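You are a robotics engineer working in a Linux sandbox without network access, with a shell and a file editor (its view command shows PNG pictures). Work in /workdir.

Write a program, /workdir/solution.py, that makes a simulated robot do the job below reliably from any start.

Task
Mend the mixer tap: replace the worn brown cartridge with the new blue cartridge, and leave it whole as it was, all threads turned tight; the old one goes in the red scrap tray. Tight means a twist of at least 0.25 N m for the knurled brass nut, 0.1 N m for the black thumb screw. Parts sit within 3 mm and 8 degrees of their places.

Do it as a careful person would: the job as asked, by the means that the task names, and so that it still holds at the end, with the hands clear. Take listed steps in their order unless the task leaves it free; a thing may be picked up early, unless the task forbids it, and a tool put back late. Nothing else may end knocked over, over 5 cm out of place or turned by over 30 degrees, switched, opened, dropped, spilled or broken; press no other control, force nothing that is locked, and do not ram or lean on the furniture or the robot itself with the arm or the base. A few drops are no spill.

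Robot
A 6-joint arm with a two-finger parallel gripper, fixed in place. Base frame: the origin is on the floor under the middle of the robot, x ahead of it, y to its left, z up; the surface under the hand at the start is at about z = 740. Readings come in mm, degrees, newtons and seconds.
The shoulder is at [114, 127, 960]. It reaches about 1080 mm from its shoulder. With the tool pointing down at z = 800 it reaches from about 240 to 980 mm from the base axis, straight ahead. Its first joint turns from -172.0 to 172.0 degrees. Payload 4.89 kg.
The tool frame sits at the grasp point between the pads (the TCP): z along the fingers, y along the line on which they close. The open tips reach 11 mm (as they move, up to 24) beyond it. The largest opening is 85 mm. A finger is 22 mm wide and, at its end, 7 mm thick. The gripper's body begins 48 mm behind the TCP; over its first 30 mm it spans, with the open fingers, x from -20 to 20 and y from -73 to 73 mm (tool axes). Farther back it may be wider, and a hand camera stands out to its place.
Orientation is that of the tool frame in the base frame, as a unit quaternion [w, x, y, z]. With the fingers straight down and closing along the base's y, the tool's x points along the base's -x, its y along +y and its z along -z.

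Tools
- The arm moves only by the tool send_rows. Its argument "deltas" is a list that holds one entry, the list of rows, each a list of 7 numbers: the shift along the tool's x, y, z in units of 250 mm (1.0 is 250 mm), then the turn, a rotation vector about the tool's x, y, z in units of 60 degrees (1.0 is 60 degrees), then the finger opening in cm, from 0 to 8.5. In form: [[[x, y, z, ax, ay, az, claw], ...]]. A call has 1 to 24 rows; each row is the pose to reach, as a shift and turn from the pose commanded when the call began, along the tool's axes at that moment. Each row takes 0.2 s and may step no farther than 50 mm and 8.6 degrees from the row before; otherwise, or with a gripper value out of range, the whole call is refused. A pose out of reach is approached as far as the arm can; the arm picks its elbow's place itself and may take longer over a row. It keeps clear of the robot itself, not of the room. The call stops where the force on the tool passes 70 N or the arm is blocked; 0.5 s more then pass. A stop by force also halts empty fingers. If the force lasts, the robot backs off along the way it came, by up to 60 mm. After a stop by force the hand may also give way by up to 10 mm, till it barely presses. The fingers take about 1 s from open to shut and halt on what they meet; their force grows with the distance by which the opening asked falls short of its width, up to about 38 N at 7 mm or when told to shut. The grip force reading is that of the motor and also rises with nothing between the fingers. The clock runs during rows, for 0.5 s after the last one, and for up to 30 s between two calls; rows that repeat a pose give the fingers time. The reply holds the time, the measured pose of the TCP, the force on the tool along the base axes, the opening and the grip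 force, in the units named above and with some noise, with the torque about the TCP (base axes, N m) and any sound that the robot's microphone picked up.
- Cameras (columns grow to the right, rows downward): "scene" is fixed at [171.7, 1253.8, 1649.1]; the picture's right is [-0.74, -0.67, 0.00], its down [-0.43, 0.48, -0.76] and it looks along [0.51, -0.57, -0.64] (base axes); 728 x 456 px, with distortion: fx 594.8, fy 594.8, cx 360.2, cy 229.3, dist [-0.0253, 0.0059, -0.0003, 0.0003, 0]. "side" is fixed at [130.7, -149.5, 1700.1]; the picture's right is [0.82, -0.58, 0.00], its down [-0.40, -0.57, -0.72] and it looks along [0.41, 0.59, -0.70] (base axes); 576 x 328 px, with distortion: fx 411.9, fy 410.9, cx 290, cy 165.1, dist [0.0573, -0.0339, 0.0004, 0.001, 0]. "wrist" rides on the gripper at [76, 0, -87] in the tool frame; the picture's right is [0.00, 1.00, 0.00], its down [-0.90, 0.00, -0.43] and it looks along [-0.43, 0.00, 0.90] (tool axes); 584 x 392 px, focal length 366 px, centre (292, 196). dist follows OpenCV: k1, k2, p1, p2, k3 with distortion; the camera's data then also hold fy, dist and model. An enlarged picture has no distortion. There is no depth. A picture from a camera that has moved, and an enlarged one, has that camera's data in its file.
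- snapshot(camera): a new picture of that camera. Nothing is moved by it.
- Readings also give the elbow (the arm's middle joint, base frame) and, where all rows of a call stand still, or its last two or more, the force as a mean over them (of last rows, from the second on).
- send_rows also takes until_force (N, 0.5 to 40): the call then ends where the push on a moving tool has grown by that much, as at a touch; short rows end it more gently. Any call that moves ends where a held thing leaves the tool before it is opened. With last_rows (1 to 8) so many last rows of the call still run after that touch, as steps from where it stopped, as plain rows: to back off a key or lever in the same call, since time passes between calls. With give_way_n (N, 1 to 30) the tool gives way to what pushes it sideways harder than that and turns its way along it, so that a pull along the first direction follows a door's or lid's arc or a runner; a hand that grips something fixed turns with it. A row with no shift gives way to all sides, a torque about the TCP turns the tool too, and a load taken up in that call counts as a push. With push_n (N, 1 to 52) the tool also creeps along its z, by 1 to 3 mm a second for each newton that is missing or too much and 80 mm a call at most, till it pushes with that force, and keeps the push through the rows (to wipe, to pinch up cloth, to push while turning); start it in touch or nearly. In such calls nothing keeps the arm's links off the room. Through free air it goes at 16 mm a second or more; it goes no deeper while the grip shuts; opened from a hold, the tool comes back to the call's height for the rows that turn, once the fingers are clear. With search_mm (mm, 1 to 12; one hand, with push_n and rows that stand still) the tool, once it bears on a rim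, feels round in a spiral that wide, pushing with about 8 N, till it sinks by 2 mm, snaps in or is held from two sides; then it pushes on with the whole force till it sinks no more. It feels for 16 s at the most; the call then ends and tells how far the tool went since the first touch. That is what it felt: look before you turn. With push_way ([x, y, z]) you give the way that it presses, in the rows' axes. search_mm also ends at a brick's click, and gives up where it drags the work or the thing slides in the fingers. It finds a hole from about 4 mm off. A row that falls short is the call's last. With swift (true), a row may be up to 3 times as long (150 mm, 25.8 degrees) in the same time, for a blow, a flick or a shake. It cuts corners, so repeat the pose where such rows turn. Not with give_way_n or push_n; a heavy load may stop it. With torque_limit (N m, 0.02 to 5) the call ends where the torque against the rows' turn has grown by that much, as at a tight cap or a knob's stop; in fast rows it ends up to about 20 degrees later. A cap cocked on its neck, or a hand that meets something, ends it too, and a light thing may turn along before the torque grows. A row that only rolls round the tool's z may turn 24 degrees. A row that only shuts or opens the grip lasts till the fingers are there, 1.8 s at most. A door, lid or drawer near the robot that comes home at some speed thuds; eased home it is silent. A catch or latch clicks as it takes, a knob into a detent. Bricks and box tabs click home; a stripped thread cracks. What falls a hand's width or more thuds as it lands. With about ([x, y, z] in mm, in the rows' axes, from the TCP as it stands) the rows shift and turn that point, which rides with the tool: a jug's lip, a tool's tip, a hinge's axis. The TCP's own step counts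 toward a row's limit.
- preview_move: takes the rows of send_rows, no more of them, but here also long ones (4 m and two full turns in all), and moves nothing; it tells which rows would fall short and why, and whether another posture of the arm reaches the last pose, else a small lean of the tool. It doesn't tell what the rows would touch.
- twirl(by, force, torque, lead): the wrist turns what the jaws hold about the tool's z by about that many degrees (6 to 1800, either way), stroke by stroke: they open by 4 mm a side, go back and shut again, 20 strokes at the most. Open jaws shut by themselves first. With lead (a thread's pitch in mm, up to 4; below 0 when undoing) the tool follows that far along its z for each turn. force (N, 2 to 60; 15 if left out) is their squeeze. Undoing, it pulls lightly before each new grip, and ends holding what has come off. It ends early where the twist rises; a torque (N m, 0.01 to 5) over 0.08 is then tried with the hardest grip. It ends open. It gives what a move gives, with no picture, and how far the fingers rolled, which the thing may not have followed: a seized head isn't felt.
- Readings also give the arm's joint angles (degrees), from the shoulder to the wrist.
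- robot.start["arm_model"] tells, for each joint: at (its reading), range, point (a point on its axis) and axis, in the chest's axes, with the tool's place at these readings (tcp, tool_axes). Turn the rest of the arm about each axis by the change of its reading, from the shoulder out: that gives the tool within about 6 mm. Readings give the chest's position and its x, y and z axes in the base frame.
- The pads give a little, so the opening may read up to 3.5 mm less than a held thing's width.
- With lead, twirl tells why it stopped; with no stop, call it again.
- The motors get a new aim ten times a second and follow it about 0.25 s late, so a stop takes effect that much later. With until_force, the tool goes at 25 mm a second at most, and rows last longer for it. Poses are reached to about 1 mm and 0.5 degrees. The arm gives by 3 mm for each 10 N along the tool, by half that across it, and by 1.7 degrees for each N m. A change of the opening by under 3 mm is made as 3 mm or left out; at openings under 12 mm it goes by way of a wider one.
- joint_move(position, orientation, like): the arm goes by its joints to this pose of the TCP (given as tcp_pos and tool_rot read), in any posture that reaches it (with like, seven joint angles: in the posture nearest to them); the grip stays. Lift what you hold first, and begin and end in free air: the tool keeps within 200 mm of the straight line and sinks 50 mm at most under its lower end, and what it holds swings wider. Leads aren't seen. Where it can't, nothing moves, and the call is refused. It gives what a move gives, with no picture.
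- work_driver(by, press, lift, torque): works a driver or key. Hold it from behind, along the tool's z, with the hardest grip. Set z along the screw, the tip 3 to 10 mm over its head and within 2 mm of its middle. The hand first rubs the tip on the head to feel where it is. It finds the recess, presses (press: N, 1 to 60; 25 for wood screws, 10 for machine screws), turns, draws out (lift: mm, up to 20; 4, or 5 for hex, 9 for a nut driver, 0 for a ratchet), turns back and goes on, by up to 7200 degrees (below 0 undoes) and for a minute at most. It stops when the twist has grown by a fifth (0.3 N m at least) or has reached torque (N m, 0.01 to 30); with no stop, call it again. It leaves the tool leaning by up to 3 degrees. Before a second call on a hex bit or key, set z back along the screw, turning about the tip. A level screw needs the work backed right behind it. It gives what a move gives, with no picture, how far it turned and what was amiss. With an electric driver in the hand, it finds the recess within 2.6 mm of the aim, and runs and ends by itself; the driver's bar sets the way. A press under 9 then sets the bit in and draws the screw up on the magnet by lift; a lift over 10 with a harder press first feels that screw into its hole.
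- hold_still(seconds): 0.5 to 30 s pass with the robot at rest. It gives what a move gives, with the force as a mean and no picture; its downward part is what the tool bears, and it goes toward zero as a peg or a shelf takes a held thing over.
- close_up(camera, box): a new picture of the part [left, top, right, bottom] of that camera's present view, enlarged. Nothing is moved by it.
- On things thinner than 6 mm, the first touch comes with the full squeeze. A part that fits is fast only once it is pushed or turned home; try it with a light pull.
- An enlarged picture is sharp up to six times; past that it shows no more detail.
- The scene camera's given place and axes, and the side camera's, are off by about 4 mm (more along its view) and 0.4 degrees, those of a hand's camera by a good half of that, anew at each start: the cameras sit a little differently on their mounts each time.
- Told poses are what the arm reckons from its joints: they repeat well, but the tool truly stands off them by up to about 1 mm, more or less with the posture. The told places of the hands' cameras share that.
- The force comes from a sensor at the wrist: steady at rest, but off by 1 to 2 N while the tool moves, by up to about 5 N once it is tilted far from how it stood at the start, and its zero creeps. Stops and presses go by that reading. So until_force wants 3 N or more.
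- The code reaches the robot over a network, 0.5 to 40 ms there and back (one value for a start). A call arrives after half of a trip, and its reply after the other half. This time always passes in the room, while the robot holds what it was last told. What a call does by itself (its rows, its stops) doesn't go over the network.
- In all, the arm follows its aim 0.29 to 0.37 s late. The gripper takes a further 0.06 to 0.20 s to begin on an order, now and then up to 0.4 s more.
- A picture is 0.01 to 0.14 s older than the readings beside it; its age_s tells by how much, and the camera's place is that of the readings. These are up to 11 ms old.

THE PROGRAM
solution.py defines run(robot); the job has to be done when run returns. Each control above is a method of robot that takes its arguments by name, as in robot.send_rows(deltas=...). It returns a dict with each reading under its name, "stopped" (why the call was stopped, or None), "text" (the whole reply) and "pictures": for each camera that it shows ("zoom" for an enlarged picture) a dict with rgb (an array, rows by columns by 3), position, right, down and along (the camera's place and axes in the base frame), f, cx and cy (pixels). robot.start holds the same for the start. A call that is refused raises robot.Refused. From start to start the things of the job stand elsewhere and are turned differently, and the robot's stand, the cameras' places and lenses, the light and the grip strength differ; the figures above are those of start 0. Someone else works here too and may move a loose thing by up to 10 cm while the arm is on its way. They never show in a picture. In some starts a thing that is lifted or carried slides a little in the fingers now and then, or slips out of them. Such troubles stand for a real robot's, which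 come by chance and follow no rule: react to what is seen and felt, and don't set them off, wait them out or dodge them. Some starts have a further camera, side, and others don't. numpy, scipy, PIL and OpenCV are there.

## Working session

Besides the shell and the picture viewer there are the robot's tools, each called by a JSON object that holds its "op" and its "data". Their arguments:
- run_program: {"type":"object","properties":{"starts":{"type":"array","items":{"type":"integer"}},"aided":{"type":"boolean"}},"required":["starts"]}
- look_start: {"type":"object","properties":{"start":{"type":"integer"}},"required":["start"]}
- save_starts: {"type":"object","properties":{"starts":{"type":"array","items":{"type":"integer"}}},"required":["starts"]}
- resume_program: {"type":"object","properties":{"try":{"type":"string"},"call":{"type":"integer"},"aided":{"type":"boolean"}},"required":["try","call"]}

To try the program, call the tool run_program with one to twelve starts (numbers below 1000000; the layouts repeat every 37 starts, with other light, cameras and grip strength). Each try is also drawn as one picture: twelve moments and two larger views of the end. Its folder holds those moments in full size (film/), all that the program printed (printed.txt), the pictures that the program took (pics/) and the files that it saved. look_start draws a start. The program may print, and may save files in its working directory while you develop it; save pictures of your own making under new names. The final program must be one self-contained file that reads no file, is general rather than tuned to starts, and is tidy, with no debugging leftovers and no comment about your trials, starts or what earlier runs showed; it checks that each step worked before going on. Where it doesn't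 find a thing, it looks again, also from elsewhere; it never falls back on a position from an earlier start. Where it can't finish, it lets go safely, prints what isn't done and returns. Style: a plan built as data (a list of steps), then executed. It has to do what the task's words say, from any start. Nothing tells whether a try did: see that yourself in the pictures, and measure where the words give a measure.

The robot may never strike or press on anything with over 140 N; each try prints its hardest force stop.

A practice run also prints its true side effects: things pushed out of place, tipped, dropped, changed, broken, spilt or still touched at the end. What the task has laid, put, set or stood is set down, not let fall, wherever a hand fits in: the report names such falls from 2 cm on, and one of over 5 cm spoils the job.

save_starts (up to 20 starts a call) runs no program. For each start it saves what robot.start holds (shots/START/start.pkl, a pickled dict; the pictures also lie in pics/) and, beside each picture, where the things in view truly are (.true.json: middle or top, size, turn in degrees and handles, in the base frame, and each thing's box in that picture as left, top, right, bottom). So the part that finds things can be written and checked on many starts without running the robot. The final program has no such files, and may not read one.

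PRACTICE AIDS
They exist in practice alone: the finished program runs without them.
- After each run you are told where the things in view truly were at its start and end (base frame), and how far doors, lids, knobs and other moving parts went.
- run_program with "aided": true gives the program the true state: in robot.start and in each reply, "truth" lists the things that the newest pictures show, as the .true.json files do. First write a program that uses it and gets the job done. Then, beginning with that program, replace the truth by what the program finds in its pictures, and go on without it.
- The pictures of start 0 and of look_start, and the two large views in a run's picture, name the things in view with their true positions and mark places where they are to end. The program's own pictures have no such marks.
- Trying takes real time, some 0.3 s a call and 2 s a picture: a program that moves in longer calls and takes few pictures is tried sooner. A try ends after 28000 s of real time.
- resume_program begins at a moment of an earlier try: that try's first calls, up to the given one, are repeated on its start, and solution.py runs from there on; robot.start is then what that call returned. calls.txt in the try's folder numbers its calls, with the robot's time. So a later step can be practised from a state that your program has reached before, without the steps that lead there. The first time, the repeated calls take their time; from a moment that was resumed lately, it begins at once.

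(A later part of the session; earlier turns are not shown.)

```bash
            if thing.deck and part not in (self.tap, self.tray):
                if thing.deck.holds(apply(inverse(thing.pose), [*xy, thing.pose[2, 3] + 1])):
                    return thing.pose[2, 3] + thing.deck.solids[0][3][2]
        on_board = np.all(np.abs(apply(inverse(self.board), [*xy, 0])[:2]) < BOARD_HALF)
        return BOARD_Z if on_board else TABLE_Z

    # -- taking pictures

    def aloft(self, pose):
        return self.arm.eased(at_height(pose, max(pose[2, 3], TRAVEL_Z)))

    def travel(self, target):
        """Goes over everything to the place above target, at travelling height."""
        arm = self.arm
        if arm.aim[2, 3] < TRAVEL_Z - 2:
            arm.line(self.aloft(arm.aim), step=25)
        arm.go(self.aloft(target), rest=1)

    def wide_view(self):
        view = View(self.robot.snapshot(camera="wrist")["pictures"]["wrist"], self.in_the_way(None, self.arm.pose))
        view.camera = view.told @ self.error
        return view

    def focus(self, part):
        """The edges by which the part is measured, in the base frame."""
        edges = self.shape_of(part).edges
        return Shape(edges[norm(edges[:, 0, :2]) < (80 if part is self.tray else 30)]).at(self.place_of(part))

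    def close_view(self, part, margin=40):
        pixels = self.lens.project(self.focus(part).edges[:, 0], self.arm.pose @ self.mount @ self.error)
        size = self.lens.size
        half = size / 2 * np.clip(np.max((np.ptp(pixels, axis=0) + margin) / size), 0.2, 1.0)
        middle = np.clip((pixels.min(0) + pixels.max(0)) / 2, half, size - half)
        reply = self.robot.close_up(camera="wrist", box=[int(side) for side in (*(middle - half), *(middle + half))])
        view = View(reply["pictures"]["zoom"], self.in_the_way(part, self.arm.pose))
        view.camera = view.told @ self.error
        return view

    def viewpoints(self, part, wrist, target=None):
        """Poses of the tool from which most of the part, or of a target's edges, is in sight."""
        target = target or self.focus(part) + self.shape_of(part).at(self.place_of(part)).bulk()
        middle = pointing_down(target.edges[:, 0].mean(0), TRAVEL_Z, 0)
        offsets = ((45, 0), (30, 55), (30, -55), (80, 0)) if self.held() else ((0, 0), (-50, 0), (-100, 0))
        for swing in (0, 60, -60, 120, -120, 180):
            for x, y in offsets:
                tool = self.arm.with_wrist(middle, np.clip(wrap(wrist + swing), -160, 160)) @ shift(-x, -y)
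                tool = self.aloft(tool)
                camera = tool @ self.mount
                seen = target.seen_from(camera[:3, 3], self.in_the_way(part, tool))
                count = self.lens.shows(self.lens.project(seen[:, 0], camera), 10).sum()
                if self.arm.can_reach(tool) and count >= 0.75 * len(target.seen_from(camera[:3, 3], Shape())):
                    yield tool
                    break

    def overlook(self, x=0.0, y=0.0, swing=0.0):
        """Takes a picture of the board from high up, aimed at this point of it."""
        middle, heading = apply(self.board, [x, y, 0])[:2], heading_of(self.board) + 180
        for back in range(110, 900, 10):
            pose = pointing_down(middle + back * towards(heading), 1100, heading + swing)
            if self.arm.can_reach(pose):
                self.travel(pose)
                break
        return self.wide_view()

    # -- reading them

    def matches(self, view, points, paint):
        """Where a grid of points shows this paint."""
        colours = cv2.GaussianBlur(view.colours(points), (0, 0), 0.7)
        return (norm(tint(colours) - self.green - paint[0]) < paint[1]) & (colours.sum(-1) > 20)

    def has_paint(self, part, pose, view):
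        points, pixels, _ = view.outline(self.body_of(part) + self.shape_of(part).bulk(), pose)
        inside = apply(pose, points[view.shows(pixels)] * 0.85)
        return len(inside) > 0 and self.matches(view, inside[None], part.paint).mean() > 0.15

    def settle(self, part, pose, view, radius):
        """Fits a part that rests near this pose; gives the better pose and how well it fits."""
        shape, cell = self.shape_of(part), max(0.6, 1.5 / view.scale(pose[:3, 3]))
        turns = (0, -4, 4, -8, 8) if len(self.turns_of(part)) > 1 else (0,)
        pose, = scan(shape, turnings(pose, turns), [view], grid((0, 0), radius, cell), cell)
        if part.keyed and not part.fallen and cell < 0.7:
            pose, = scan(shape, turnings(pose, range(0, 360, 5)), [view], grid((0, 0), 0.9, 0.3), 0.3)
        level, freedom = shift(*pose[:3, 3]), (3, 3, 0, 0, 0, 5 * (len(turns) > 1))
        better, _, share = fit(shape.at(inverse(level) @ pose), level, [view], freedom, windows=(2 * cell, cell, 0.5))
        pose = better @ inverse(level) @ pose
        return pose, share * self.has_paint(part, pose, view)

    def spot(self, part, rest, view, centre, half):
        """Searches a picture for a part that rests like this, within half of centre; gives the fits, the best first."""
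        view.others = self.in_the_way(part, self.arm.pose)
        points = grid(centre, half, 3.0, BOARD_Z + min(27, apply(rest, [0, 0, part.height / 2])[2]))
        likely = cv2.blur(self.matches(view, points, part.paint).astype(np.float32), (11, 11)) > 0.15
        for other in self.loose():
            if other not in (part, self.tray):
                likely &= norm(points[..., :2] - xy_of(other.pose)) > (30 if other is self.tap else 20)
        if not likely.any():
            return [(None, 0.0)]
        middle = points[likely].mean(0)
        heading = heading_of(self.board) + 180 if part.pose is None else heading_of(part.pose)
        poses = [standing(middle, BOARD_Z, heading + angle) @ rest for angle in self.turns_of(part)]
        guesses = scan(self.shape_of(part), poses, [view], points[likely] - middle, 3.0, count=4)
        guesses = [at_height(guess, self.floor_at(xy_of(guess), part) + rest[2, 3]) for guess in guesses]
        return sorted((self.settle(part, guess, view, 9) for guess in guesses), key=lambda found: -found[1])

    def identify(self, part, view, centre, half):
        """Searches a picture for an upright part and notes its place; tells whether it is there."""
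        pose, share = self.spot(part, part.rests[0], view, centre, half)[0]
        self.note(part, None, pose if share > LIKELY else None)
        return share > LIKELY

    def triangulate(self, part, views, middle):
        """Fits a fallen part about this point, resting or at any slant; gives its pose and how well it fits."""
        centre = shift(z=part.height / 2)
        shape, guesses = self.body_of(part).at(inverse(centre)), []
        for rest in part.rests:
            poses = [standing(middle, self.floor_at(middle[:2]), angle) @ rest @ centre for angle in ANY_TURN]
            guesses += scan(shape, poses, views, grid((0, 0), 24, 2.0), 2.0)
        cube = np.stack([grid((0, 0), 21, 3.0, z) for z in range(-15, 16, 3)])
        for tilts in np.arange(7.5, 180, 15).reshape(4, 3) if part.plain else ():
            poses = [shift(*middle) @ turn(z=heading) @ turn(y=-tilt) for tilt in tilts
                     for heading in np.linspace(0, 360, 1 + int(24 * towards(tilt)[1]), endpoint=False)]
            rough, = scan(shape, poses, views, cube, 3.0)
            near = [rough @ turn(*angles) for angles in grid((0, 0), 7, 7.0).reshape(-1, 3)]
            guesses += scan(shape, near, views, cube / 2, 1.5, count=2)
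        freedom = (4, 4, 4, 10, 10, 0 if part.plain else 10)
        fits = [fit(shape, guess, views, freedom, windows=(3, 2, 1.5, 1, 0.7)) for guess in guesses]
        pose, _, share = max(fits, key=lambda found: found[2])
        pose = pose @ inverse(centre)
        return pose, share * any(self.has_paint(part, pose, view) for view in views)

    def review(self):
        """Follows the loose things that the camera should show, in case one was moved; gives the picture."""
        view = self.wide_view()
        for part in self.loose():
            view.others = self.in_the_way(part, self.arm.pose)
            _, pixels, _ = view.outline(self.shape_of(part), part.pose)
            whole = self.shape_of(part).at(part.pose).seen_from(view.camera[:3, 3], Shape())
            if not part.fallen and view.shows(pixels, 6).sum() > 0.75 * len(whole):
                pose, share = self.settle(part, part.pose, view, 9)
                if share <= LIKELY:
                    pose, share = self.spot(part, part.rests[0], view, xy_of(part.pose), 130)[0]
                if share > LIKELY and norm(xy_of(pose) - xy_of(part.pose)) > 4:
                    part.pose = pose
        return view

    def measure(self, part):
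        """Measures a loose part from where the hand is; tells whether it is about where it was."""
        pose, share = self.settle(part, part.pose, self.close_view(part), 6)
        if share > LIKELY:
            part.pose = pose
        return share > LIKELY

    def inspect(self, part):
        """Measures how a part sits in the fingers; tells whether it was made out."""
        view, place = self.close_view(part), self.place_of(part)
        pivot = self.arm.pose @ shift(z=finger_reach(self.arm.gap) - 7)
        shape = (self.body_of(part) + self.shape_of(part).bulk()).at(inverse(pivot) @ place)
        freedom, best = (4, 1, 4, 1.5, 6, 4 * (len(self.turns_of(part)) > 1)), 0.0
        for lean in (0, -6, 6, -12, 12, -20, 20):
            offsets = apply(pivot, grid((0, 0), (9, 1.5) if best else 1.5, 0.5)) - pivot[:3, 3]
            guess, = scan(shape, [pivot @ turn(y=lean)], [view], offsets, 0.5)
            pose, _, share = fit(shape, guess, [view], freedom, windows=(2, 1.5, 1, 0.7, 0.5))
            if share > best:
                best, found = share, pose
            if best > CERTAIN:
                break
        if best > LIKELY:
            self.attach(part, HAND, found @ inverse(pivot) @ place)
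        return best > LIKELY

    # -- going to look

    def gauge(self, part, wrist):
        """Looks for a part on its base, and measures how it sits there; tells whether it was made out."""
        self.note(part, part.base, shift(z=part.seat))
        self.travel(next(self.viewpoints(self.root(part), wrist), self.arm.aim))
        self.review()
        self.measure(self.root(part))
        view, shape = self.close_view(part, 70), part.shape + self.shape_of(part).bulk()
        seat, turns = self.seat_of(part), range(-30, 31, 6) if len(part.turns) > 1 else (0,)
        heights = np.outer(np.arange(-2, part.entry + 2, 0.5), seat[:3, 2])
        guess, = scan(shape, turnings(seat, turns), [view], heights, 0.7)
        pose, _, share = fit(shape, guess, [view], (0.7, 0.7, 3, 2, 3, 4 * (len(turns) > 1)),
                             windows=(2, 1.5, 1, 0.7, 0.5))
        if share > CERTAIN:
            self.attach(part, part.base, pose)
        return share > CERTAIN

    def survey(self, part, middle, holder=None):
        """Looks from three sides for a part that fell about here; notes how it rests and tells whether it's there."""
        self.note(part, None, None, fallen=True)
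        self.arm.grip(OPEN)
        views = []
        for tool in islice(self.viewpoints(None, 0, ring(20, 20).at(shift(*middle))), 3):
            self.travel(tool)
            views.append(self.wide_view())
        pose, share = self.triangulate(part, views, middle) if views else (None, 0.0)
        if share <= CERTAIN:
            return False
        if part.plain:
            pose = rolled_towards(pose, [0, 0, 1])
        level = standing(xy_of(pose), self.floor_at(xy_of(pose)), heading_of(pose)) @ part.rests[0]
        if tilt_of(level) < 45 and tilt_of(inverse(level) @ pose) < 7 and abs(level[2, 3] - pose[2, 3]) < 3:
            self.note(part, None, level)
        else:
            self.attach(part, holder, pose)
        return True

    def seek_on_base(self, part):
        """Looks for a part on its base, where it may also have lodged askew."""
        base = part.base
        if base is None or base.pose is None or base.fallen or self.root(base).holder is HAND:
            return False
        middle = apply(self.seat_of(part), [0, 0, part.height / 2 + 12])
        return self.gauge(part, 0) or self.gauge(part, 120) or self.survey(part, middle, base)

    def seek_on_bench(self, part, *place):
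        """Looks over the bench for a part, from above this point of the board, and then from close by."""
        self.note(part, None, None)
        view, found = self.overlook(*place), []
        for rest in part.rests:
            part.fallen = tilt_of(rest) > 45
            found += self.spot(part, rest, view, xy_of(self.board), (330, 480))
        seen = [part.last + 1e6] if part.last is not None else []
        for pose, share in sorted(found, key=lambda each: -each[1]):
            middle = apply(pose, [0, 0, part.height / 2]) if share else None
            if share < LIKELY / 2 or any(norm(middle[:2] - xy) < 20 for xy in seen):
                continue
            seen.append(middle[:2])
            if part.holds and self.survey(part, middle):
                return True
            if not part.holds:
                self.note(part, None, pose)
                self.travel(next(self.viewpoints(part, 0), self.arm.aim))
                return self.identify(part, self.close_view(part, 110), xy_of(pose), 36)
            if len(seen) > 2:
                break
        return False

    def seek(self, part):
        """Finds a part that has gone astray, on its base or on the bench, however it has come to rest."""
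        self.forget(part)
        last = xy_of(self.board) if part.last is None else part.last
        x, y, _ = apply(inverse(self.board), [*last, 0])
        places = (x, y, 0), (x, y + 80, 70), (x, y - 80, -70), (-100, 200, 0), (-100, -200, 0)
        looks = [partial(self.seek_on_bench, part, *place) for place in places]
        near_base = part.base and part.base.pose is not None and norm(last - xy_of(self.seat_of(part))) < 60
        looks.insert(0 if near_base else 1, partial(self.seek_on_base, part))
        if not any(look() for look in looks):
            self.note(part, None, None)
            raise Trouble(f"the {part.name} is nowhere to be seen")

    def locate(self, part, wrist=0.0):
        """Measures where a part is, from close by; follows it if it was moved."""
        for _ in range(4):
            if part.pose is None:
                self.seek(part)
            thing = self.root(part)
            if thing.pose is None:
                self.seek(thing)
            before = xy_of(thing.pose)
            for tool in islice(self.viewpoints(thing, wrist), 2):
                self.travel(tool)
                self.review()
                if norm(xy_of(thing.pose) - before) > 25:
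                    break
                if self.measure(thing):
                    return
            else:
                self.seek(thing)
        raise Trouble(f"the {part.name} can't be made out")

    def calibrate(self):
        """Finds how the camera sits on the hand, from pictures of the tap taken all round."""
        tap, views, places = self.tap, [], []
        shape = self.shape_of(tap)
        for wrist in (-120, 0, 120):
            self.travel(next(self.viewpoints(tap, wrist), self.arm.aim))
            views += [self.wide_view(), self.close_view(tap)]
            views[-2].others = views[-1].others
            places += scan(shape, [tap.pose], views[-1:], grid((0, 0), 18, 0.8), 0.8)
        places = np.array(places)[:, :3, 3]
        middle = places.mean(0)
        drift = np.mean([(middle - place) @ view.camera[:3, :3] for place, view in zip(places, views[1::2])], 0)
        for view in views:
            view.camera = view.camera @ shift(*drift)
        pose, error, share = fit(shape, standing(middle, BOARD_Z, heading_of(tap.pose)), views, (3, 3, 0, 0, 0, 3),
                                 (4, 4, 6, 0.5, 0.5, 0.5), windows=(3, 2, 1.5, 1, 0.7, 0.5, 0.5))
        if share < LIKELY + 0.1:
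            raise Trouble("the pictures of the tap don't agree")
        tap.pose, self.error = pose, self.error @ shift(*drift) @ error
E
python3 - <<'E'
from sub import *
between('src/p4.py','        seen = [part.last','    def seek(self','''        leads = []
        for pose, share in sorted(found, key=lambda each: -each[1]):
            if share > LIKELY / 2 and all(norm(xy_of(pose) - xy_of(lead)) > 30 for lead in leads):
                leads.append(pose)
        if part.holds:
            return any(self.survey(part, apply(lead, [0, 0, part.height / 2])) for lead in leads[:2])
        for lead in leads[:1]:
            self.note(part, None, lead)
            self.travel(next(self.viewpoints(part, 0), self.arm.aim))
            return self.identify(part, self.close_view(part, 110), xy_of(lead), 36)
        return False

''')
sub('src/p1.py','def inverse(pose):','''def rolled_towards(pose, direction):
    """The pose, turned about its z so that its x points as nearly this way as it can."""
    x, y, _ = direction @ pose[:3, :3]
    return pose @ turn(z=np.degrees(np.arctan2(y, x)))


def inverse(pose):''')
between('src/p5.py','STROKE = 330.0','    # -- threads','''STROKE = 330.0
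SLANT = 52.0     # the tool leans no farther from straight down
APPROACH = 45.0  # how far the open jaws come along their axis, for a makeshift hold


class Job(Bench):
    """The steps of the repair. Each can be run again after a trouble, and goes on from what it finds."""

    def __init__(self, robot):
        super().__init__(robot)
        self.room = None    # points on the bench,
        self.bare = None    # and which of them were seen to be bare
        self.span = 0.0     # the width of what was last clasped
        self.proper = True  # whether the held part can be fitted as it is held
        self.tried = []     # poses of the tool in which taking a part has failed

    # -- where the hand can go

    def can_work_at(self, tool):
        poses = tool, shift(z=18) @ tool
        return tilt_of(tool) > 180 - SLANT and all(map(self.arm.can_reach, poses)) and self.arm.can_reach(self.aloft(tool))

    def is_clear(self, part, tool, opening, margin):
        """Whether the hand and the wrist keep off the bench and all but this part, at this pose."""
        others, hand = self.surroundings(part).bulk(), apply(tool, hand_points(opening))
        wrist = np.vstack([self.arm.wrist_joints(tool), apply(tool, [0, 0, -150])])
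        x, y, z = apply(inverse(self.board), wrist).T
        off_board = (x > BOARD_HALF[0] + 60) | (abs(y) > BOARD_HALF[1])
        return (hand[:, 2].min() > self.floor_at(xy_of(tool), self.tap) + 1 and not others.holds(hand, margin).any()
                and np.all(z > np.where(off_board, 170, 70)) and not others.holds(wrist, 65).any())

    def can_take(self, part, tool, width, play, margin):
        """Whether the jaws, open by play more than width, get to this pose and shut there."""
        above = tool @ shift(z=-APPROACH)
        way = [tool, tool @ shift(z=-APPROACH / 2)] + [shift(z=z) @ above for z in (0, 25, 50, 75)]
        return (self.is_clear(part, tool, width, margin)
                and all(self.is_clear(part, pose, width + play, margin) for pose in way))

    def choose_hold(self, part, place, ranks):
        """The handiest hold of these ranks on the part at this place, and the jaws' play round it; or None."""
        options = []
        for hold in part.holds:
            tool = place @ hold.pose
            if hold.rank in ranks and self.can_work_at(tool):
                cost = hold.cost + abs(self.arm.posture(tool)[1]) / 60 + 40 * abs(tool[2, 1]) - 20 * tool[2, 2] ** 2
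                cost += 50 * (hold.rank <= LEANING and not part.pitch
                              and not self.can_work_at(self.seat_of(part) @ hold.pose))
                cost += sum(150 * (angle_between(tool, old) < 35) for old in self.tried
                            if norm(xy_of(old) - xy_of(tool)) < 25)
                options += [(cost + extra, hold, *room) for extra, *room in ((0, 14, 5), (25, 12, 2), (90, 7, 1))]
        for _, hold, play, margin in sorted(options, key=lambda option: option[0]):
            if (self.is_fitted(part) and hold.rank <= LEANING
                    or self.can_take(part, place @ hold.pose, hold.width, play, margin)):
                return hold, play
        return None

    # -- taking

    def surround(self, part, tool, opening, approach):
        """Brings the open jaws round the part, along their axis."""
        arm = self.arm
        arm.opening = opening
        above = tool @ shift(z=-approach)
        self.travel(above)
        arm.line(arm.eased(above), step=30)
        if part.holder is None:
            before = part.pose
            if not self.measure(part):
                raise Trouble(f"the {part.name} is no longer where it was")
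            above, tool = (part.pose @ inverse(before) @ pose for pose in (above, tool))
        arm.trim(arm.eased(above), within=1.0)
        if not arm.line(tool, step=4.0, until_force=4.0):
            arm.line(arm.eased(above), step=10)
            raise Trouble(f"the fingers met something at the {part.name}")
        arm.trim(tool)
        arm.tare()

    @staticmethod
    def approach(part, hold):
        """How far the fingertips go along a part to get to this hold."""
        tips = apply(hold.pose, [0, 0, finger_reach(hold.width)])
        return APPROACH if hold.rank > LEANING else part.height - tips[2] + 6

    def has_grip(self):
        return abs(self.arm.gap - self.span) < 4

    def check_grip(self, part):
        if not self.has_grip():
            raise Trouble(f"the {part.name} isn't between the fingers")

    def check_hold(self, part):
        self.check_grip(part)
        if not self.inspect(part):
            self.proper = False

    def clasp(self, part, hold):
        self.span, self.proper = hold.width, hold.rank <= LEANING
        self.arm.grip(0)
        self.check_grip(part)

    def lift(self, part):
        """Draws the clasped part off the tap, or off the bench."""
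        arm, start, before = self.arm, self.arm.aim, (part.holder, part.pose, part.fallen)
        way = [shift(z=part.entry + 4 if part.holder else 8) @ start]
        place = self.place_of(part)
        if not self.proper:
            way += [way[0] @ shift(z=-APPROACH), self.aloft(way[0] @ shift(z=-APPROACH))]
            place, part.fallen = rolled_towards(place, -start[:3, 2]) if part.plain else place, True
        self.attach(part, HAND, place)
        for pose in way:
            if not arm.line(arm.eased(pose), step=4.0, until_force=max(7, part.snap)) and self.has_grip():
                arm.line(start, step=4.0, until_force=7)
                self.note(part, *before)
                raise Trouble(f"the {part.name} doesn't come free")
            self.check_grip(part)
        self.tried = []
        for rider in self.riders(part):
            rider.pose = shift(z=rider.seat)
        arm.line(self.aloft(arm.aim), step=25, rest=1)
        self.check_hold(part)

    def take(self, part):
        """Picks the part up; or its neighbour, if that leaves no room for the fingers."""
        self.locate(part)
        here = xy_of(self.place_of(part))
        others = [other for other in self.loose() if other.holds and other is not part]
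        others.sort(key=lambda other: norm(xy_of(other.pose) - here))
        for each in [part] + [other for other in others if norm(xy_of(other.pose) - here) < 110]:
            if each is not part:
                self.locate(each)
            place = self.place_of(each)
            choice = self.choose_hold(each, place, range(STANDS_IT if each.fallen else STRAIGHT, MOVES_IT + 1))
            if choice is not None:
                hold, play = choice
                self.tried.append(place @ hold.pose)
                self.surround(each, place @ hold.pose, hold.width + play, self.approach(each, hold))
                self.clasp(each, hold)
                return self.lift(each)
        raise Trouble(f"the hand can't get at the {part.name}")

    def fetch(self, part, goal_of):
        """Gets the part into the hand, in a hold that reaches its goal; stands it up first if it fell over."""
        for _ in range(12):
            held = self.held()
            if held is None:
                self.take(part)
            elif held is part and goal_of(part) is not None:
                return
            else:
                self.lay_aside(held)
        raise Trouble(f"the hand gets no good hold on the {part.name}")

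    # -- setting down

    def release(self, part, holder, pose):
        """Opens the jaws and rises, leaving the part at this pose on holder."""
        self.note(part, holder, pose, fallen=tilt_of(pose) > 45)
        self.arm.grip(self.span + 12)
        self.arm.line(self.aloft(self.arm.aim), step=15, rest=1)

    def set_down(self, part, goal):
        """Sets the held part down at goal, feeling for the surface."""
        arm = self.arm
        self.travel(goal @ inverse(part.pose))
        arm.line(arm.eased(shift(z=25) @ goal @ inverse(part.pose)), step=30, rest=1)
        self.check_hold(part)
        tool = goal @ inverse(part.pose)
        touched = not arm.line(shift(z=6) @ tool, step=4.0, until_force=4.0) or arm.feel_down(tool[2, 3] - 8)
        self.check_grip(part)
        if not touched or arm.pose[2, 3] > tool[2, 3] + 5:
            raise Trouble(f"the {part.name} doesn't meet the surface where it should")
        self.release(part, None, goal)

    def poses_at(self, part, point, rest):
        """Poses in which the held part can be brought to rest like this on a point, the handiest first."""
        goals = [standing(point, point[2], heading) @ rest for heading in ANY_SIDE]
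        goals.sort(key=lambda goal: abs(self.arm.posture(goal @ inverse(part.pose))[1]))
        return (goal for goal in goals if self.can_work_at(goal @ inverse(part.pose)))

    def parking_place(self, part):
        """A bare, roomy place for the held part, from which it can well be taken again; or None."""
        points, bare = self.room, self.bare.copy()
        for edge in self.surroundings().edges[:, 0]:
            bare &= norm(points[..., :2] - edge[:2]) > 4
        space = 5.0 * cv2.distanceTransform(np.pad(bare, 1).astype(np.uint8), cv2.DIST_L2, 5)[1:-1, 1:-1]
        to_tap = norm(points[..., :2] - xy_of(self.tap.pose))
        to_others = np.min([norm(points[..., :2] - xy_of(other.pose)) for other in self.loose()], 0)
        cost = to_tap / 8 + 3 * np.maximum(0, 55 - space) + np.maximum(0, 100 - to_others)
        cost += 6 * (BOARD_Z - points[..., 2])
        usable = ((space > 30) & (to_tap > 115))[::3, ::3]
        for rest in part.rests:
            ranks = ([STRAIGHT], [STANDS_IT], [LAYS_IT])[round(tilt_of(rest) / 90)]
            for point in points[::3, ::3][usable][np.argsort(cost[::3, ::3][usable])]:
                for goal in self.poses_at(part, point, rest):
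                    local = (apply(goal, part.shape.edges[:, 0]) - points[0, 0]) @ self.board[:3, :2]
                    if (map_coordinates(space, local.T / 5.0, order=1).min() > 8
                            and self.is_clear(part, goal @ inverse(part.pose), self.span + 12, 12)
                            and self.choose_hold(part, goal, ranks) is not None):
                        return goal, point
        return None, None

    def lay_aside(self, part):
        """Sets the held part down on a bare place, after a look at that place."""
        for _ in range(4):
            goal, point = self.parking_place(part)
            if goal is None:
                break
            patch = (ring(self.span / 2 + 14, 0) + ring(8, 0)).at(shift(*point))
            self.travel(next(self.viewpoints(None, 0, patch), goal @ inverse(part.pose)))
            view = self.review()
            seen = patch.seen_from(view.camera[:3, 3], self.in_the_way(None, self.arm.pose))[None, :, 0]
            is_bare = seen.size and (self.matches(view, seen, GREEN) | self.matches(view, seen, TAN)).mean() > 0.85
            before, self.bare = self.bare, self.bare & (norm(self.room - point) > 20)
            if is_bare and self.is_clear(part, goal @ inverse(part.pose), self.span + 12, 8):
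                self.set_down(part, goal)
                self.bare = before
                return
        raise Trouble(f"there is no room for the {part.name}")

''')
between('src/p5.py','    def over_thread(','    def stroke(','''    def over_thread(self, part):
        """The tool's pose on a threaded part, as far as that is screwed down."""
        return self.seat_of(part) @ shift(z=part.pose[2, 3] - part.seat) @ part.holds[0].pose

    def straddle(self, part, wrist):
        """Brings the open jaws round a threaded part, at this angle of the last joint."""
        hold = part.holds[0]
        self.surround(part, self.arm.with_wrist(self.over_thread(part), wrist), hold.width + 14, self.approach(part, hold))

''')
between('src/p5.py','    def undo(','    def wind_up(','''    def undo(self, part):
        """Unscrews the part till a light pull lifts it; ends with the jaws on it."""
        self.locate(part)
        self.straddle(part, STROKE / 2)
        self.clasp(part, part.holds[0])
        for _ in range(9):
            if part.pose[2, 3] > part.seat + part.thread - 0.1 and not self.is_fast():
                return
            if self.arm.wrist < 0:
                self.swing_back(part, STROKE / 2)
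                self.clasp(part, part.holds[0])
            self.stroke(part, -STROKE)
        raise Trouble(f"the {part.name} doesn't come off its thread")

''')
sub('src/p5.py','arm.grip(part.width + 10)','arm.grip(self.span + 10)','''        zero = arm.twist
        self.clasp(part)''','''        zero = arm.twist
        self.clasp(part, part.holds[0])''','self.surround(part, self.arm.with_wrist(self.over_thread(part), -STROKE / 2))','self.straddle(part, -STROKE / 2)')
between('src/p5.py','    def check_seat(','    def offer(','''    def is_seated(self, part):
        """Looks whether a part is down on its seat."""
        if not self.gauge(part, self.arm.wrist):
            self.seek(part)
        if not self.is_fitted(part):
            raise Trouble(f"the {part.name} isn't on the tap")
        if part.pose[2, 3] < part.seat + 2.2:
            part.pose = shift(z=part.seat)
        return part.pose[2, 3] == part.seat

    def tap_goal(self, part):
        """The held part's place on the tap, or None if this hold doesn't get it there."""
        if not self.proper and tilt_of(part.rests[0]) < 45:
            return None
        seat = self.seat_of(part)
        for goal in self.poses_at(part, seat[:3, 3], shift()) if part.pitch else [seat]:
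            tool = goal @ inverse(part.pose)
            if self.can_work_at(tool) and (self.proper or self.is_clear(part, shift(z=part.thread) @ tool, self.span, 0)):
                return goal
        return None

''')
between('src/p5.py','    def tray_goal(','    # -- the steps','''    def tray_goal(self, part):
        """A place in the scrap tray that this hold reaches, or None."""
        middle = xy_of(self.tray.pose)
        for inward in (0, 12, 24):
            xy = middle * (1 - inward / norm(middle))
            for goal in self.poses_at(part, [*xy, self.floor_at(xy)], part.rests[0]):
                if self.is_clear(part, goal @ inverse(part.pose), self.span + 12, 3):
                    return goal
        return None

    def is_scrapped(self, part):
        self.locate(self.tray)
        self.locate(part)
        return np.abs(apply(inverse(self.tray.pose) @ self.place_of(part), [0, 0, 18])[:2]).max() < 40

''')
sub('src/p5.py','self.room = points, bare','self.room, self.bare = points, bare')
between('src/p5.py','    def remove(','    def withdraw(','''    def remove(self, part):
        if part.pose is None:
            self.seek(part)
        if self.is_fitted(part) and part.pitch:
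            self.undo(part)
            self.lift(part)
        elif part.holder is part.base and self.held() is None:
            self.take(part)
        if self.held() is not None:
            self.lay_aside(self.held())

    def scrap(self, part):
        self.fetch(part, self.tray_goal)
        self.locate(self.tray)
        self.fetch(part, self.tray_goal)
        self.set_down(part, self.tray_goal(part))
        if not self.is_scrapped(part):
            raise Trouble(f"the {part.name} isn't in the scrap tray")

    def confirm_scrapped(self, part):
        if self.held() is not None or not self.is_scrapped(part):
            self.scrap(part)

    def push_on(self, part):
        arm, force = self.arm, part.snap + 6.0
        self.offer(part)
        arm.rest()
        arm.load(force, 3 + 2 * GIVE * force)
        arm.load(0.0, 3 + 2 * GIVE * force)
        if part.snap and not self.is_fast():
            raise Trouble(f"the {part.name} hasn't snapped on")
        self.release(part, part.base, shift(z=part.seat))
        for rider in self.riders(part):
            rider.pose = shift(z=rider.seat + rider.thread)
        if not self.is_seated(part):
            raise Trouble(f"the {part.name} isn't down on its seat")

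    def screw_on(self, part):
        if part.pose is None or self.is_fitted(part) and not self.gauge(part, 0):
            self.seek(part)
        if not self.is_fitted(part) or part.pose[2, 3] > part.seat + part.thread + 2.5:
            self.offer(part)
            self.release(part, part.base, shift(z=part.seat + part.thread))
            self.locate(part, self.arm.wrist)
        self.tighten(part)
        if not self.is_seated(part):
            self.undo(part)
            self.lift(part)
            raise Trouble(f"the {part.name} jammed before it was down")

    def recover(self):
        """After a trouble: frees the jaws, rises, and looks for what has left the hand."""
        arm, held = self.arm, self.held()
        arm.rest()
        lost = [held, *self.riders(held)] if held is not None and not self.has_grip() else []
        for part in reversed(lost):
            self.forget(part)
        if self.held() is None and arm.opening == 0:
            arm.grip(max(arm.gap, self.span) + 12)
        if arm.aim[2, 3] < TRAVEL_Z:
            arm.line(self.aloft(arm.aim), step=5.0, until_force=22)
        for part in lost:
            self.seek(part)

''')
sub('src/p5.py','for attempt in range(5):','for attempt in range(8):','in the tray", Job.scrap, ["old"]),\n    ("take the hand','in the tray", Job.confirm_scrapped, ["old"]),\n    ("take the hand')
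sub('devlog.py','''    part=job.form_of(part)
    if part is None: return \'\'''','''    if part.pose is None: return \'\'''','lean{lean_of(P):.1f}"','lean{tilt_of(P):.1f}"+" FALLEN"*part.fallen','    while part.tipped: P=P@part.lay; part=part.tipped\n','','p.forms[0].name','p.name',
"log('  spot',parts[0].name,r[0] if r[0] is None else r[0][:3,3],f'share {r[1]:.2f}')","log('  spot',parts[0].name,r[0][0] if r[0][0] is None else r[0][0][:3,3],f'share {r[0][1]:.2f}')",
"rise{rise_of(r[0]):.0f}","tilt{tilt_of(r[0]):.0f}","is_fast wind_up check_seat recover","is_fast wind_up is_seated recover",
"_fit=fit\n","""_ch=Job.choose_hold
def _ch2(self,part,place,ranks):
    r=_ch(self,part,place,ranks)
    if len(ranks)>1: log('  hold',part.name,r and (r[0].rank,r[0].width,r[1],round(180-tilt_of(place@r[0].pose)),round(r[0].cost)))
    return r
Job.choose_hold=_ch2
_fit=fit
""")
s=open('inject.py').read().replace('held.forms[0].name','held.name').replace('torque=True','torque=False').replace('part.width+10','job.span+10').replace('job.clasp(part)','job.clasp(part,part.holds[0])'); open('inject.py','w').write(s)
E
cat > e.py <<'E'
exec(open('rp.py').read())
ims=[]
for r,n,key,truth in (('023_start20',272,'new',(816,516,762)),('023_start27',259,'new',None),('023_start26',269,'new',(830,579,761)),('023_start26',258,'new',(830,579,761)),('023_start25',308,'nut',(780,481,777)),('023_start33',129,'cover',(855,323,781)),('023_start27',190,'nut',(844,325,763)),('023_start20',260,'new',None)):
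    run='runs/'+r; P=pics(run); j,L=job(run)
    j.board=find_board([View(q) for _,q in j.robot.start['pictures'].items() if _!='wrist'])
    v=view(P[min(k for k in P if 'wrist' in P[k])]); j.green=np.median(tint(v.colours(apply(j.board, grid((0, 0), BOARD_HALF - 20, 8)))), (0, 1))
    m=re.search(r'< cal .* tap at \[([^\]]*)\] h(\S+)',L); j.tap.pose=standing(nums(m[1]),749,float(m[2]))
    for k in 'old nut cover lever screw'.split(): j.note(j.parts[k],None,None)
    ns=[k for k in sorted(P) if k<=n and 'zoom' not in P[k]][-3:]
    mid=nums(re.search(r'#%d +triangulate 3 \[([^\]]*)\]'%n,L)[1])
    V=[view(P[k],85,j.error) for k in ns]
    for v in V: v.others=(v.others+j.surroundings()).bulk()
    p=j.parts[key]; p.fallen=True; t0=time.time()
    pose,share=j.triangulate(p,V,mid); print(r,f'{time.time()-t0:.0f}s',round(share,2),round(tilt_of(pose)),apply(pose,(0,0,p.height/2)),truth)
    c=V[0].project(mid); x,y=int(np.clip(c[0]-60,0,584-120)),int(np.clip(c[1]-60,0,392-120))
    ims.append(draw(V[0],p.plain,pose,3)[3*y:3*y+360,3*x:3*x+360])
save(ims,4)
E
./mk.sh && python3 e.py
```

```text
023_start20 22s 0.7 90 [817.27 515.34 761.49] (816, 516, 762)
023_start27 23s 0.74 89 [727.33 398.01 764.62] None
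023_start26 23s 0.77 90 [831.32 579.63 761.25] (830, 579, 761)
023_start26 22s 0.68 90 [831.49 579.75 761.14] (830, 579, 761)
023_start25 25s 0.75 0 [781.35 481.96 777.14] (780, 481, 777)
023_start33 23s 0.8 179 [854.66 322.91 781.48] (855, 323, 781)
023_start27 25s 0.82 0 [844.14 324.24 762.7 ] (844, 325, 763)
023_start20 22s 0.0 100 [835.85 421.44 773.3 ] None
```

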